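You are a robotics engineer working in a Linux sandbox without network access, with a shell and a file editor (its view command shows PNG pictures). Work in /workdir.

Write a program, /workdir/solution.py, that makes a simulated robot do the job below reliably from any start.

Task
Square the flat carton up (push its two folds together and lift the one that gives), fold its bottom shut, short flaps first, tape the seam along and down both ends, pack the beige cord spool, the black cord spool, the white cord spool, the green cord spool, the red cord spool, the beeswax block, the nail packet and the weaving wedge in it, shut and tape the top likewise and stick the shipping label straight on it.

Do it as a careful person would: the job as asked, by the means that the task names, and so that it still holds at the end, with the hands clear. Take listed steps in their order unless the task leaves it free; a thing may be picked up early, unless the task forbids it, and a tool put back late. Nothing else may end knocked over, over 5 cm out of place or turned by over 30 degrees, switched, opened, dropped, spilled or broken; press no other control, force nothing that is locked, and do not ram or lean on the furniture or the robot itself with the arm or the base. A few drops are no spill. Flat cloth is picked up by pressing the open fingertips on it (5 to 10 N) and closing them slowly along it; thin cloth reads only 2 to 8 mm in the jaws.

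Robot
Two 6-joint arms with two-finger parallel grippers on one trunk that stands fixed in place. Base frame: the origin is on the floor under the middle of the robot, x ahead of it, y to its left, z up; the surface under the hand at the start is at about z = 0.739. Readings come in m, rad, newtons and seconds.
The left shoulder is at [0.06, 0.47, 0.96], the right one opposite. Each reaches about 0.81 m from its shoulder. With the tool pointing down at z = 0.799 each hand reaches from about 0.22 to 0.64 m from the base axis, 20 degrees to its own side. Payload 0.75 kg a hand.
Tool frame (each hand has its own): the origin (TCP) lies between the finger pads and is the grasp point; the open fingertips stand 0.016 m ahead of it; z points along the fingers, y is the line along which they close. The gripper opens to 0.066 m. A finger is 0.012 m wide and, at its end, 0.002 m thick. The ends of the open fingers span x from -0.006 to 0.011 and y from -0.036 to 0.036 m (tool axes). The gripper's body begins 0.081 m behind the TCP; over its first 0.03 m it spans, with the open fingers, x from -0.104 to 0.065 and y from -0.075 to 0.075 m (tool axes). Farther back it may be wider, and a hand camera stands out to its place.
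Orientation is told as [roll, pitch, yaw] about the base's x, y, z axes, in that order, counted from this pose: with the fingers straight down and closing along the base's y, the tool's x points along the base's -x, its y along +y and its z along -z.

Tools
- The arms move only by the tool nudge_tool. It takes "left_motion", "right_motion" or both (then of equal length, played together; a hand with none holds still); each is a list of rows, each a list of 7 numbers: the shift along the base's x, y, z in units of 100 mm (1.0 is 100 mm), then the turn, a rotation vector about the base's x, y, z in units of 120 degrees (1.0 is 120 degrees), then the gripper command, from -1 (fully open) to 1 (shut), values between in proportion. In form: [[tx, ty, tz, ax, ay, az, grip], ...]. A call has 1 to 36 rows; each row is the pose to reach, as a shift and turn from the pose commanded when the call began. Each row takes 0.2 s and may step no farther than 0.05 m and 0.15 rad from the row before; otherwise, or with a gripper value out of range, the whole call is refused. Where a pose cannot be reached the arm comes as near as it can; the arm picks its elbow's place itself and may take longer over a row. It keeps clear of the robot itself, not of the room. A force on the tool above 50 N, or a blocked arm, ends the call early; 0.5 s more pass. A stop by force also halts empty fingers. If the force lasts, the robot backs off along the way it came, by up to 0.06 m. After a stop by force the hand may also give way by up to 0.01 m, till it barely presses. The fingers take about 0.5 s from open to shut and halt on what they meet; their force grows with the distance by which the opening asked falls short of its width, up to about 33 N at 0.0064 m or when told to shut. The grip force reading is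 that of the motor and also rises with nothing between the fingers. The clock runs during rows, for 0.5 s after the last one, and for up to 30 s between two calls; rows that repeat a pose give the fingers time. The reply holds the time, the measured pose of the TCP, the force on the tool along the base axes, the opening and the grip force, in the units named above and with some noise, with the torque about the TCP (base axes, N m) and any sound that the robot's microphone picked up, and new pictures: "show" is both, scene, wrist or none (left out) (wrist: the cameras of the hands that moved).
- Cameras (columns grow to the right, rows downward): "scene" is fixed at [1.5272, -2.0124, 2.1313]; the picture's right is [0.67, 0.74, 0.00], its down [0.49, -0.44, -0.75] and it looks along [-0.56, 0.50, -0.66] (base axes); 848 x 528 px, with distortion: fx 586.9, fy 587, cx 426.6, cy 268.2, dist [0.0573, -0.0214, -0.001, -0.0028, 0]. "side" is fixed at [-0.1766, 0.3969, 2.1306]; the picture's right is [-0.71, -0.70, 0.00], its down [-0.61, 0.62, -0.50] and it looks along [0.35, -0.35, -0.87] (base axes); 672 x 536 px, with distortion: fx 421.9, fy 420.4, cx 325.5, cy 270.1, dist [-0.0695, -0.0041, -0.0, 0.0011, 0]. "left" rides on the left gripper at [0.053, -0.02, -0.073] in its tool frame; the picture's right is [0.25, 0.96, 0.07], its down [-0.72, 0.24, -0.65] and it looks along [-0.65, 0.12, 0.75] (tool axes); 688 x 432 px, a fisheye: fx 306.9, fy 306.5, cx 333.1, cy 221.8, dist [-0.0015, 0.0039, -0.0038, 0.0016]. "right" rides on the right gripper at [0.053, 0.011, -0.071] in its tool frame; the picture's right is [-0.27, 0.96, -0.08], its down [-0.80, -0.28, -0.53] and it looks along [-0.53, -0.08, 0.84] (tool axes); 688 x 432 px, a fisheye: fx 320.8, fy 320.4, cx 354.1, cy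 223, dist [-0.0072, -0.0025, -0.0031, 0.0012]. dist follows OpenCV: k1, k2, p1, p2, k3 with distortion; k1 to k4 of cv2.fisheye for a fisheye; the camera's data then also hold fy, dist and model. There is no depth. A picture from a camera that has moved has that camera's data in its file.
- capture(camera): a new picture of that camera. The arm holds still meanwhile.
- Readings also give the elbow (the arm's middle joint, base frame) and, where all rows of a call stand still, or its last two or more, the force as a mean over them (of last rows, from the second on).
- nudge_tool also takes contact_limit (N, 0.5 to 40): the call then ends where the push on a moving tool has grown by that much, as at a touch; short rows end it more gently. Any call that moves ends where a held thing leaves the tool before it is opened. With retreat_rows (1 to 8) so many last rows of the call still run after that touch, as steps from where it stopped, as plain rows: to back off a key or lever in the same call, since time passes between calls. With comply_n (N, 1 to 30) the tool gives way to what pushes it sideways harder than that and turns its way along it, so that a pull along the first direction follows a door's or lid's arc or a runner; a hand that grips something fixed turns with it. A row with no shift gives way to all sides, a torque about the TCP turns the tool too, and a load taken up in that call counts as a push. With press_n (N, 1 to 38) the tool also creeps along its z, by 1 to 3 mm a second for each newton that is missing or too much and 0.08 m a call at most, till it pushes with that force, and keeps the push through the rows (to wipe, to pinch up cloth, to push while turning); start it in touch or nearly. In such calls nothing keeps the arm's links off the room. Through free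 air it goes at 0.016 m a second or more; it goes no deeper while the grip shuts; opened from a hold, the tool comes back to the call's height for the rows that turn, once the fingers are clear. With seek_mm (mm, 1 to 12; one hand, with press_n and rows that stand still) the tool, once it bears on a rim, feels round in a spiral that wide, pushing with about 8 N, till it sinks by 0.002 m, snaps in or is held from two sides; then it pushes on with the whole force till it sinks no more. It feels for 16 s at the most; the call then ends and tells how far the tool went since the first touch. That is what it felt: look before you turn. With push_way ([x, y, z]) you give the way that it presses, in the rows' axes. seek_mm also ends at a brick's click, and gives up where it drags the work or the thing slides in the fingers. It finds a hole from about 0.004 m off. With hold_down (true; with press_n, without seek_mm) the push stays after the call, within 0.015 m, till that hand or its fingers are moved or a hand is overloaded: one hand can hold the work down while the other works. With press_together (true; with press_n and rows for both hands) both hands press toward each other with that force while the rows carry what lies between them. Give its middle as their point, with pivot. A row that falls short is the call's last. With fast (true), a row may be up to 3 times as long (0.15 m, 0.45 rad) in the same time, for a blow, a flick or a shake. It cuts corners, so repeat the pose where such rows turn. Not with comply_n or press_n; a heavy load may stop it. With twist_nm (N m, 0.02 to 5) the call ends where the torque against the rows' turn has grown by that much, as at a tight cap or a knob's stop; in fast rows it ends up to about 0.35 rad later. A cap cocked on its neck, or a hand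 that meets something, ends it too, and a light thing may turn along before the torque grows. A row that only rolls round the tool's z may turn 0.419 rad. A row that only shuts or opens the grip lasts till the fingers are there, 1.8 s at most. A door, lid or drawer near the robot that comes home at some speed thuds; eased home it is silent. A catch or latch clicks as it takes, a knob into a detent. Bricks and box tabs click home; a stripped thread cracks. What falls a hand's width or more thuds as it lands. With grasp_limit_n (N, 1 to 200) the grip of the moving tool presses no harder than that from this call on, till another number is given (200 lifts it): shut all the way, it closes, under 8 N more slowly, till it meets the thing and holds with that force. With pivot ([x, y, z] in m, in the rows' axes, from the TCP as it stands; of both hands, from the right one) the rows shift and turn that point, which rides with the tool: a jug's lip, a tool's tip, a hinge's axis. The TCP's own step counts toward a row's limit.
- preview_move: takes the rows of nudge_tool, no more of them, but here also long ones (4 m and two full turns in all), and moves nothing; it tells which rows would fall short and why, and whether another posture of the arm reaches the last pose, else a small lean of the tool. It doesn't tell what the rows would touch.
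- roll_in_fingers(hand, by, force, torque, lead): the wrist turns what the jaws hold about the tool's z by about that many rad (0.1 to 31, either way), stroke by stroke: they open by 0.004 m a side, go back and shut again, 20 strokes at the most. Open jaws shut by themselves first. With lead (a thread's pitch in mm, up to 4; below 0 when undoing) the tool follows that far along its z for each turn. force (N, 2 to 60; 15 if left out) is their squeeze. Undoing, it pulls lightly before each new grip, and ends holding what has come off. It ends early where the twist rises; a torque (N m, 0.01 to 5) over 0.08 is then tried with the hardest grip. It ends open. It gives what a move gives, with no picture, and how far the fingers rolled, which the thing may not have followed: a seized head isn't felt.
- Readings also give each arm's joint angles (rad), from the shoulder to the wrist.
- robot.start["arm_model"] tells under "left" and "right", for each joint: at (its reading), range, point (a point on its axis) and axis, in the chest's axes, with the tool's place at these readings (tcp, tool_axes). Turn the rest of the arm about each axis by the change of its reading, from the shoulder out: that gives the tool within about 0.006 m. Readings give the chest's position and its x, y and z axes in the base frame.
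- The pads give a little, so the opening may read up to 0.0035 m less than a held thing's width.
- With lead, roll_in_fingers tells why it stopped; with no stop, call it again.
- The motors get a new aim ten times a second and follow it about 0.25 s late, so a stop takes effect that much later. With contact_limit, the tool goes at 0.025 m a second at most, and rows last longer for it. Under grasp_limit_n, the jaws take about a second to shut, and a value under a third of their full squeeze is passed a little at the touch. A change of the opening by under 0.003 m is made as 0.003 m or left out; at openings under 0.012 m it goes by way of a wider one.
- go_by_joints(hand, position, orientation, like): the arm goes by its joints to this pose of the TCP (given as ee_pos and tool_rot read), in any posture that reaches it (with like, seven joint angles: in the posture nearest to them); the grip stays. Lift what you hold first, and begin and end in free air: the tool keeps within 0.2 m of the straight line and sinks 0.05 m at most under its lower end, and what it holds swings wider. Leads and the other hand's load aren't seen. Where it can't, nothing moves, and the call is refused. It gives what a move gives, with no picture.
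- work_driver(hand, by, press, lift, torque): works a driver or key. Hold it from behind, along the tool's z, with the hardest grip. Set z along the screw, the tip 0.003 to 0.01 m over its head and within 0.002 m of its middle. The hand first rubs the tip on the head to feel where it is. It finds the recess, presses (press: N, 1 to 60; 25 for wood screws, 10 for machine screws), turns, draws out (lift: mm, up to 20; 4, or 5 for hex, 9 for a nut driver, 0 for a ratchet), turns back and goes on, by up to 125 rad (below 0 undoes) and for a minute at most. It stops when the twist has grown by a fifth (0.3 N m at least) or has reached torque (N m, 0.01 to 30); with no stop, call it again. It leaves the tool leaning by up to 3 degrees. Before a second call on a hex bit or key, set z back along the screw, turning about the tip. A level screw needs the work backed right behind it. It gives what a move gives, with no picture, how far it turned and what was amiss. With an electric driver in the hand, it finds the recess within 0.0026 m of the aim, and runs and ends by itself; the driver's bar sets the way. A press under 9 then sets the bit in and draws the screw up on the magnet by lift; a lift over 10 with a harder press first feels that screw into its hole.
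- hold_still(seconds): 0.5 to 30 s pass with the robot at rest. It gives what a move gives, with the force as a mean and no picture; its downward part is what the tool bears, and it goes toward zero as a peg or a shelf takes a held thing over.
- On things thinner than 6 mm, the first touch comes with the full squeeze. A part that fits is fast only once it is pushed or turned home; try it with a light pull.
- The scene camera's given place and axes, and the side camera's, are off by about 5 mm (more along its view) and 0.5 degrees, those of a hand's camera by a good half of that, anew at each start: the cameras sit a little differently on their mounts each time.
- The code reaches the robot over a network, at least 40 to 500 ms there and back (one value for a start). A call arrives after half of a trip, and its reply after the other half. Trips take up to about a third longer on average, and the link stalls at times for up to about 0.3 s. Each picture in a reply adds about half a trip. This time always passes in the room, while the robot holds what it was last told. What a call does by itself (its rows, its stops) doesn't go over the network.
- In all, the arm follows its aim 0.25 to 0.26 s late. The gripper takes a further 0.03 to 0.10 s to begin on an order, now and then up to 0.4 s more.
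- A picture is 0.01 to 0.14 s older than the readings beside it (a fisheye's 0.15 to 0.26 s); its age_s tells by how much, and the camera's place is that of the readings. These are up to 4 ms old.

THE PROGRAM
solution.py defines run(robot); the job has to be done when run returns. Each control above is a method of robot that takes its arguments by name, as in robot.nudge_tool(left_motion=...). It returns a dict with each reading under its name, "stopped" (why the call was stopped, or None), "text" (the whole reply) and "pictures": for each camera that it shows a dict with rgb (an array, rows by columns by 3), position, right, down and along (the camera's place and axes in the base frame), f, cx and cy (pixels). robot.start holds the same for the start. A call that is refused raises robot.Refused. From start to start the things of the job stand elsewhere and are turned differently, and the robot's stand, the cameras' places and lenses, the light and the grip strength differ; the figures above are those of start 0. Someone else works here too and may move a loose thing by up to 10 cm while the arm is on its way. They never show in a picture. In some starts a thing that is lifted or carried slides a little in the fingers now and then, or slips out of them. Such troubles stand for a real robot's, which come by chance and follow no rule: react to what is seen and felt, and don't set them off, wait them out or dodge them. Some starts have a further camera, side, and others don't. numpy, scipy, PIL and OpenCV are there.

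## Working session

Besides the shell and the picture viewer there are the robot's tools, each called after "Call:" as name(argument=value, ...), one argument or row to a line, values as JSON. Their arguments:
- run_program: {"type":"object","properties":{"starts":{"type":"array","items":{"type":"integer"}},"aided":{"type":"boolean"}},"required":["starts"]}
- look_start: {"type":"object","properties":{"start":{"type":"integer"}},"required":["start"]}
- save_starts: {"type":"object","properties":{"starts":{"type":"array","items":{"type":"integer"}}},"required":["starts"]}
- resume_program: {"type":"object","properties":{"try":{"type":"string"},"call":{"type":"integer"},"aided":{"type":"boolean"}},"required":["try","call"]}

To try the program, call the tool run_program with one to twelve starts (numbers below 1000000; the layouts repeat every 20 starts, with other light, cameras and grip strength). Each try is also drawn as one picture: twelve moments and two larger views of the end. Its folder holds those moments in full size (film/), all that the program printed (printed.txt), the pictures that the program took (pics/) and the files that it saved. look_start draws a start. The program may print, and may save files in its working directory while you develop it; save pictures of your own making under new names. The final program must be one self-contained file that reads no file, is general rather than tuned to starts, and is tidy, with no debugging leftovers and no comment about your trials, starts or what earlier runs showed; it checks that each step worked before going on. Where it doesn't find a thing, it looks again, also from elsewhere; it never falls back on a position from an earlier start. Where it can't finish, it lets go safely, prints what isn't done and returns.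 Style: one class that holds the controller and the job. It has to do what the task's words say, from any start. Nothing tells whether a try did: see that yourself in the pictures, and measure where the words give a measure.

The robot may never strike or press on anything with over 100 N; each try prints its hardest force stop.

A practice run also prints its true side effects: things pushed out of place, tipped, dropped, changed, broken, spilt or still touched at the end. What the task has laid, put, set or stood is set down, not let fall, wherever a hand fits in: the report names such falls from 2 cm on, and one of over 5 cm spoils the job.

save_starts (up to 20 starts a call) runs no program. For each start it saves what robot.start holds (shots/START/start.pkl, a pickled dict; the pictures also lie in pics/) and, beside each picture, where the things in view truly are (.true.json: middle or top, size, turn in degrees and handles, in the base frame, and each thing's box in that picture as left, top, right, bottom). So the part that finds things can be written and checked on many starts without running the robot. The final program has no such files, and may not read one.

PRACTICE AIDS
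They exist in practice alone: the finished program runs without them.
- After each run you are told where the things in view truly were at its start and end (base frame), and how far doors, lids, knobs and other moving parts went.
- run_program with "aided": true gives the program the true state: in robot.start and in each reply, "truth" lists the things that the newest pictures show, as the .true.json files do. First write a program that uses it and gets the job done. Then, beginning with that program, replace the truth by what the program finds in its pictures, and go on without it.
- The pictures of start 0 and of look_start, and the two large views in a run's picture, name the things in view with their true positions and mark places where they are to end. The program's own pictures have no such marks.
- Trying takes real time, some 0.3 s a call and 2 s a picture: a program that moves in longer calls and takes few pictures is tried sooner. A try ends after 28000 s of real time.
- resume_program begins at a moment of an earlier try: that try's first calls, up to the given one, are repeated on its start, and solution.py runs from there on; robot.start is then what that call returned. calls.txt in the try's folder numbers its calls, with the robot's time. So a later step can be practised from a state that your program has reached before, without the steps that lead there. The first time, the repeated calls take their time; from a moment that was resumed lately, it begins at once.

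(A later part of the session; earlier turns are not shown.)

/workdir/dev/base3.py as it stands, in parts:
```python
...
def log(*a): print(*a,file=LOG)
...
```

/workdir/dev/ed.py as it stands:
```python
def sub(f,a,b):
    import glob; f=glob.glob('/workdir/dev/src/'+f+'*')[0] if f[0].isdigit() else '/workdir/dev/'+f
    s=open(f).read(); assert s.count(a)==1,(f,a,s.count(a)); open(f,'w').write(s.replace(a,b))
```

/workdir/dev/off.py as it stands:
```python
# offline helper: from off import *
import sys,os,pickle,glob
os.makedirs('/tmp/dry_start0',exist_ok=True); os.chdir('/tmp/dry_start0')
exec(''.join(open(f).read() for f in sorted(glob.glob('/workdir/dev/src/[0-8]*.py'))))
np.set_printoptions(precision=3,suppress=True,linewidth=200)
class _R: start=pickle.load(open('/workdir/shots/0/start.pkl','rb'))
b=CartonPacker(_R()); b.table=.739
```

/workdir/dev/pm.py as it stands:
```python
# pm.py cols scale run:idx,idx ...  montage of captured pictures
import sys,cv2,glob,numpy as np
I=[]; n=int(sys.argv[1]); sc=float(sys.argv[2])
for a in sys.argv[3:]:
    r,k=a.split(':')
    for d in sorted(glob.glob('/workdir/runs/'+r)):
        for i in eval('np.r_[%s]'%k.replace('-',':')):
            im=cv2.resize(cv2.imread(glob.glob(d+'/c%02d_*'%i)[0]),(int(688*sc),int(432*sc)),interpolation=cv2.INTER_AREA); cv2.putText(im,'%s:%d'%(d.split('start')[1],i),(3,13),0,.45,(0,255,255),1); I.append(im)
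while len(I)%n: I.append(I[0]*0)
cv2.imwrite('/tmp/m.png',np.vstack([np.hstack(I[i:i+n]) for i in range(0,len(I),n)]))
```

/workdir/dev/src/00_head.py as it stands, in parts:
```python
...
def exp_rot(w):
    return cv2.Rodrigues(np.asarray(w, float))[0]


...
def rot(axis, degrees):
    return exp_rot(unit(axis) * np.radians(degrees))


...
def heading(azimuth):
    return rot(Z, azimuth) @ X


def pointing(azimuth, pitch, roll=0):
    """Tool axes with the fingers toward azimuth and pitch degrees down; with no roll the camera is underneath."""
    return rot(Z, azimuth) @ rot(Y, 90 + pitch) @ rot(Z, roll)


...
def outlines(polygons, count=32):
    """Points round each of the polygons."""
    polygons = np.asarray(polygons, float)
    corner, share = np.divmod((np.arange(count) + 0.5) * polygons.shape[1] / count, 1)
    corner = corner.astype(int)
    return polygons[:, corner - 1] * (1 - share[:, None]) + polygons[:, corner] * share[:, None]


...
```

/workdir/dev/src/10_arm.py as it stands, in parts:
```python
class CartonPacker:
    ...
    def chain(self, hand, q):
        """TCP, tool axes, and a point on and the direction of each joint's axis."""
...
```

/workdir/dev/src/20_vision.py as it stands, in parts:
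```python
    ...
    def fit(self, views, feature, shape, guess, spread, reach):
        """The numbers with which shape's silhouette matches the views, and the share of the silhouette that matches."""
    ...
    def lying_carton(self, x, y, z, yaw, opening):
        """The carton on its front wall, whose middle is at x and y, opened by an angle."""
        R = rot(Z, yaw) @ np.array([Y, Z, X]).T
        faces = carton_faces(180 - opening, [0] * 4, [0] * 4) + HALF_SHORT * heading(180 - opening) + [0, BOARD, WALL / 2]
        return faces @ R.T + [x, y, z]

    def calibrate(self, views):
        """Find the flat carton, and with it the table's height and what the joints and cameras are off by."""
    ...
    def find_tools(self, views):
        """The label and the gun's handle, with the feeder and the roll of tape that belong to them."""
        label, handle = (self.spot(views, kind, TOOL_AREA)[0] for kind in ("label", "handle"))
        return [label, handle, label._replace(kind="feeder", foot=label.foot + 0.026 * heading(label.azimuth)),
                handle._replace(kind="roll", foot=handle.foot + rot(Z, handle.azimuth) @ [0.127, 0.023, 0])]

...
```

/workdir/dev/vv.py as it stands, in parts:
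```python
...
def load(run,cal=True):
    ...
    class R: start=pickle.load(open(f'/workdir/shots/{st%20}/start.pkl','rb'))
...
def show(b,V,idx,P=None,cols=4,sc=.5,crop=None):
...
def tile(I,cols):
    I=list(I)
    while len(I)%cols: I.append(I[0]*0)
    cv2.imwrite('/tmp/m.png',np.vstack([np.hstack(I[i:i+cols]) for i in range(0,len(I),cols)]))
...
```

View /tmp/m.png

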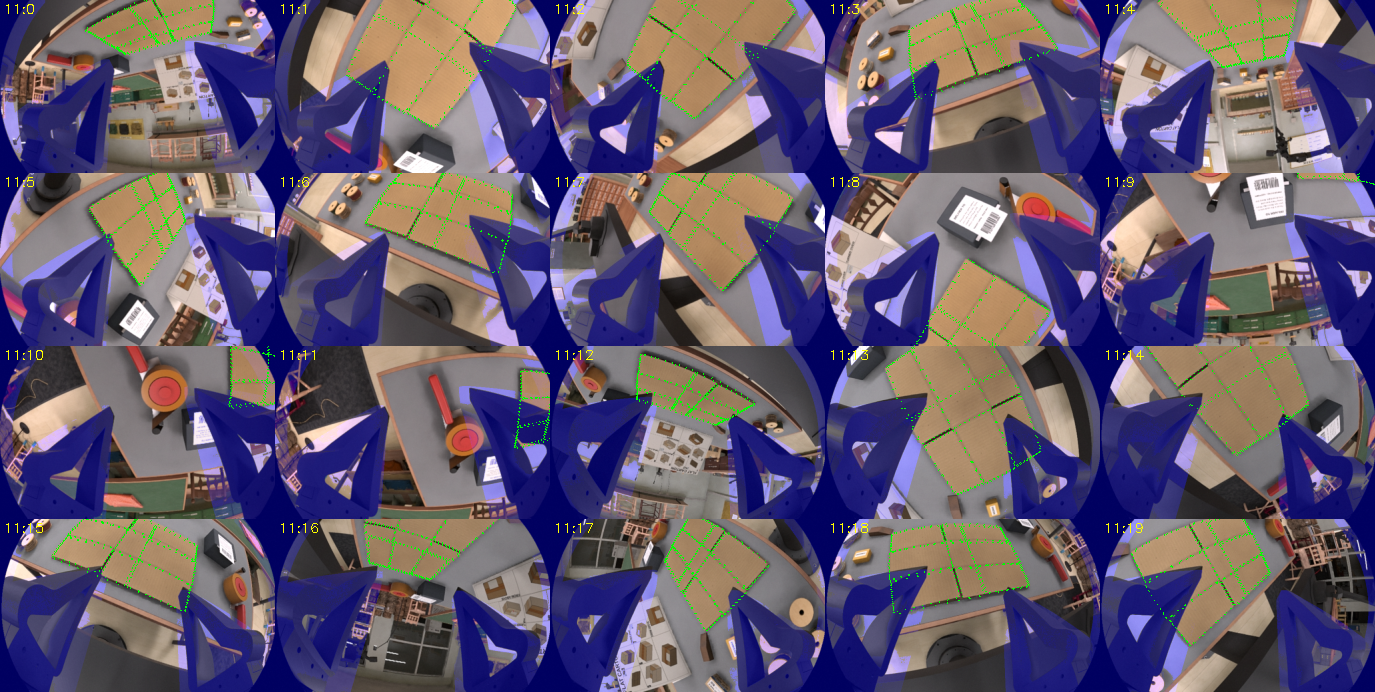

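```bash
cd /workdir && cat > /tmp/u.py <<'E'
import sys; sys.path.insert(0,'/workdir/dev')
from vv import *
for st in (11,7,2,6):
    b,V,T=load(f'064_start{st}',0); tr=pickle.load(open('/workdir/dev/obs.pkl','rb'))[st][0]
    print(st,b.robot.start['chest position'],np.array(b.robot.start['chest axes']).ravel(),b.reading['chest position'])
    f,m=b.calibrate(V[:8]+V[12:20])
    for h,W in (('right',V[:8]),('left',V[12:20])):
        def shape(x):
            b.offset[h],b.mount[h]=x[7:13],x[13:19]
            return (b.lying_carton(0,0,0,x[3],2)*(1+x[6]))@exp_rot([x[4],x[5],0]).T+x[:3]
        g,m=b.fit(W,warmth,shape,np.r_[f,0,0,0,b.offset[h],b.mount[h]],np.r_[.1,.1,.1,20,.05,.05,0,0,.1,.1,.1,.1,.1,[.01]*6],8)
        print('  ',h,((g[:4]-f)*[1e3,1e3,1e3,1]).round(1),(g[4:]*1e3).round(),round(m,2))
E
python3 /tmp/u.py
```

```text
11 [0.0, 0.0, 0.9599] [1. 0. 0. 0. 1. 0. 0. 0. 1.] [0.0, 0.0, 0.9599]
   right [ 1.8  2.   2.7 -0.1] [  6.  -2.   0.  -4.  -2.   4. -34.  38. -23.  -2.  -5.   5.   2.  -2.   0.] 0.96
   left [ 0.2 -0.2 -0.1 -0.1] [  3.   4.   0.  -5.  -1.   2.  63. -24.  41.  -5.   2.   1.  -2.   0.  -0.] 0.96
7 [0.0002, 0.0, 0.9601] [ 1. -0.  0.  0.  1.  0.  0.  0.  1.] [0.0002, 0.0, 0.9601]
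   right [ 0.9  0.7 -0.9 -0. ] [ -0.   5.   0. -17.   7.  -2. -12.  -3. -53.  -2.  -6.   7.  -1.  -0.   0.] 0.98
   left [ 0.5 -0.6  1.5  0.1] [ -4.   6.   0.  35.   1.  -4. -46. -78.  40.   1.   3.   2.  -4.  -2.  -1.] 0.89
2 [-0.0, -0.0, 0.96] [ 1. -0.  0.  0.  1.  0.  0.  0.  1.] [-0.0, -0.0, 0.96]
   right [ 0.4  0.  -3.   0. ] [ -5.   9.   0.  -2.  13.  -3.   6. -19. -43.   0.  -3.   3.  -1.  -1.  -0.] 0.98
   left [ 1.2 -0.8  0.2 -0.1] [  2.   7.   0. -13.   5.  -3.  42. -11. -15.  -2.   2.   6.   1.   4.   0.] 0.96
6 [0.0002, 0.0, 0.96] [1. 0. 0. 0. 1. 0. 0. 0. 1.] [0.0002, 0.0, 0.96]
   right [1.5 1.7 2.3 0.1] [  4.  -0.   0.  21.  -4.   7. -19. -44.  14.  -2.  -2.   6.   0.   0.   0.] 0.95
   left [-0.2  0.1  0.2  0.1] [ -4.   5.   0.   0.   0.   5. -35.  26.  13.   1.  -1.   1.   2.  -2.  -0.] 0.96
```

```bash
cd /workdir; ls runs/062_start0/ runs/060_start0 | tr '\n' ' '; grep GUN runs/062_start0/log.txt; cat dev/f17.py; python3 - <<'E'
import json,glob
T={}
for f in glob.glob('/workdir/shots/*/pics/*.true.json'):
    for t in json.load(open(f))['things']: T[t['name']]=t
print(list(T)); print(T['red tape gun']); print(T['shipping label'])
E
```

```text
runs/060_start0: c00_scene.png c01_scene.png c02_right.png calls.txt film film.png log.pkl log.txt pics printed.txt solution.py state.pkl  runs/062_start0/: c00_scene.png c01_right.png c02_right.png c03_left.png c04_scene.png c05_side.png calls.txt film film.png log.pkl log.txt pics printed.txt solution.py state.pkl    GUN [0.548, -0.422, 1.015] -164.0 87 in tool c [ 0.053 -0.016  0.023] h [-0.041 -0.001  0.027]
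   GUN [0.569, -0.102, 0.934] -166.0 87 in tool c [ 0.051 -0.014  0.018] h [-0.042  0.001  0.022]
   GUN [0.43, 0.007, 1.077] 22.0 101 in tool c [ 0.058 -0.017  0.028] h [-0.034 -0.003  0.009]
def tbox(b,h,dry):
    b.cap('scene')
    if b.dry: return Box(np.array([*dry[:2],b.table+h]),dry[2])
    i=b.T['inside']; b.truth(); return Box(np.array([*i['top'][:2],b.table+h]),(i['yaw']-60)%180+60)
def tgoods(b):
    import json,glob; T={}
    for f in glob.glob(f'/workdir/shots/{b.st}/pics/*.true.json'):
        for t in json.load(open(f))['things']: T[t['name']]=t
    return [Good(n,np.array([*T[n]['centre'][:2],b.table]),T[n]['yaw'],*T[n]['size']) for n in SLOTS]
def inbox(b):
    if 'inside' not in b.T: return
    i=b.T['inside']; box=Box(np.array([*i['top'][:2],b.table]),(i['yaw']-60)%180+60)
    log('  ',i['top'][:2],i['yaw'],*['%s(%d,%d,%d;%d)'%(n[:3],*(np.array([box.s,box.n,Z])@(b.T[n]['centre']-box.rim)*1000),b.T[n]['tilt']) for n in SLOTS if n in b.T and b.T[n]['centre'][1]<.2])
def exp(b):
    b.resume('060_start0',134); box=Box(np.array([.349,.047,b.table+.1047]),115)
    b.shove_box(box,(.39,.0),145); box=tbox(b,.1047,(.39,0,145))
    b.tape(box,np.array([.324,-.429,b.table+.03])+.05*heading(6.5),6.5); b.cap('scene','side')
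['flat carton', 'beige cord spool', 'flat carton inside', 'black cord spool', 'white cord spool', 'green cord spool', 'red cord spool', 'beeswax block', 'nail packet', 'weaving wedge', 'shipping label', 'flat carton back bottom flap', 'flat carton front bottom flap', 'flat carton left bottom flap', 'flat carton back wall', 'flat carton left wall', 'flat carton back top flap', 'flat carton right bottom flap']Traceback (most recent call last):
  File "<stdin>", line 5, in <module>
KeyError: 'red tape gun'
```

```bash
cd /workdir && python3 dev/pm.py 2 0.9 '062_start0:1-4' '064_start11:10'; python3 - <<'E'
import pickle
L=pickle.load(open('/workdir/runs/062_start0/log.pkl','rb'))[0]
for i in (1,2):
  print([t for t in L[i][2]['truth'] if 'gun' in t['name']], L[i][1]['right_finger_gap'])
E
```

```text
[{'name': 'red tape gun', 'centre': [0.417, -0.398, 0.768], 'size': [0.307, 0.125, 0.058], 'yaw': 5.0, 'tilt': 0, 'foot_top_z': [0.739, 0.798], 'handles': [[0.326, -0.424, 0.768]]}] 0.0227
[{'name': 'red tape gun', 'centre': [0.548, -0.422, 1.015], 'size': [0.307, 0.125, 0.058], 'yaw': -164.0, 'tilt': 87, 'foot_top_z': [0.857, 1.172], 'handles': [[0.539, -0.41, 1.109]]}] 0.0216
```

View /tmp/m.png

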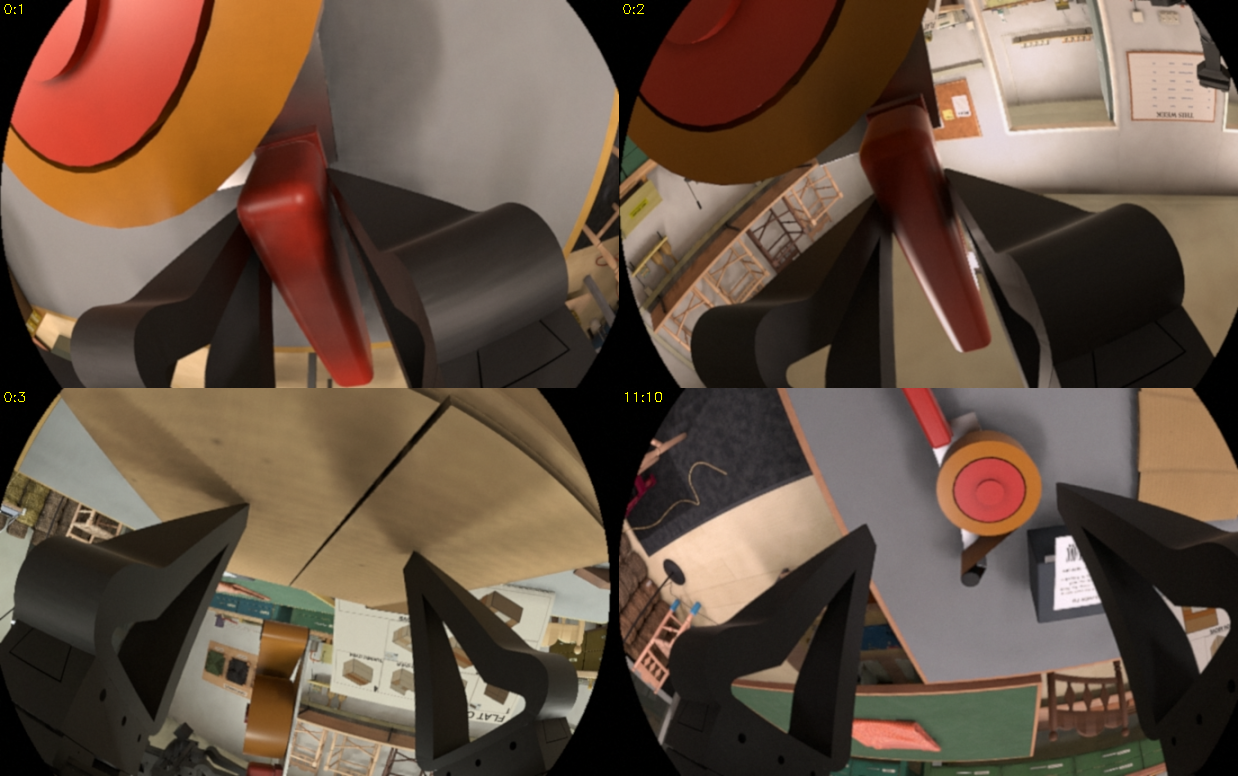

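```bash
cd /workdir && cat > /tmp/u.py <<'E'
import sys; sys.path.insert(0,'/workdir/dev')
from vv import *
def block(low,high):
    c=np.array(list(product(*zip(low,high))))
    return outlines(c[[[0,1,3,2],[4,5,7,6],[0,1,5,4],[2,3,7,6],[0,2,6,4],[1,3,7,5]]])
def gun(d):
    return np.r_[block([d[0],-d[2],-d[3]],[d[1],d[2],d[3]]),[[[d[4],d[5],d[6]]+d[7]*heading(a) for a in np.arange(32)*11.25]]]
d0=np.array([-.113,.013,.012,.02,.0767,-.0227,-.029,.039]); I=[]
for st in (11,7,2,6):
    b,V,T=load(f'064_start{st}',0); f,m=b.calibrate(V[:8]+V[12:20]); h=b.find_tools(V[8:12])[1]
    def shape(x): return gun(x[3:])@(rot(Z,x[2])@pointing(0,90,180)).T+[x[0],x[1],b.table+.03]
    g=h.foot+.05*heading(h.azimuth)
    x,m=b.fit(V[8:12]+V[:2],redness,shape,np.r_[g[:2],h.azimuth,d0],[.02,.02,10,.01,.01,.005,.01,0,0,.01,.01],20); print(st,x,m,T['red tape gun']['yaw'])
    if st==11: I+=show(b,V,[8,10,11],shape(x),0,1.3,(g+.05*X+.03*Z,400))
b,V,T=load('062_start0'); 
for i in (1,2):
    v=V[i]; p,R=b.chain('right',v.q+b.offset['right'])[:2]; v=V[i]=v._replace(colour=np.float32(b.rgb[i]))
    def shape(x): return (gun(x[6:])@exp_rot(x[3:6]).T+x[:3])@R.T+p
    x,m=b.fit([v],redness,shape,np.r_[np.zeros(6),d0],[.02,.002,.02,.01,.3,.01]+[.0]*8,80); print(x[:6],m); I+=show(b,V,[i],shape(x),0,.9,(p+R@[.02,0,0],400))
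    g=b.TT[i]['red tape gun']; print(R.T@(g['handles'][0]-p))
tile(I,3)
E
python3 /tmp/u.py
```

```text
11 [ 0.415 -0.433 11.47  -0.111  0.014  0.01   0.015  0.077 -0.023 -0.023  0.037] 0.9316037735849056 11.0
7 [ 0.362 -0.457  4.557 -0.112  0.016  0.01   0.014  0.077 -0.023 -0.024  0.037] 0.9096916299559471 4.0
2 [ 0.449 -0.388 16.219 -0.111  0.016  0.01   0.014  0.077 -0.023 -0.023  0.037] 0.9352014010507881 15.0
6 [  0.468  -0.441 -25.662  -0.111   0.016   0.01    0.015   0.077  -0.023  -0.021   0.037] 0.9380733944954128 -28.0
[ 0.005 -0.     0.007  0.    -0.003  0.002] 0.46825396825396826
[-0.042 -0.002  0.003]
[ 0.014 -0.002  0.019  0.     0.068  0.006] 0.5
[-0.042 -0.006  0.026]
```

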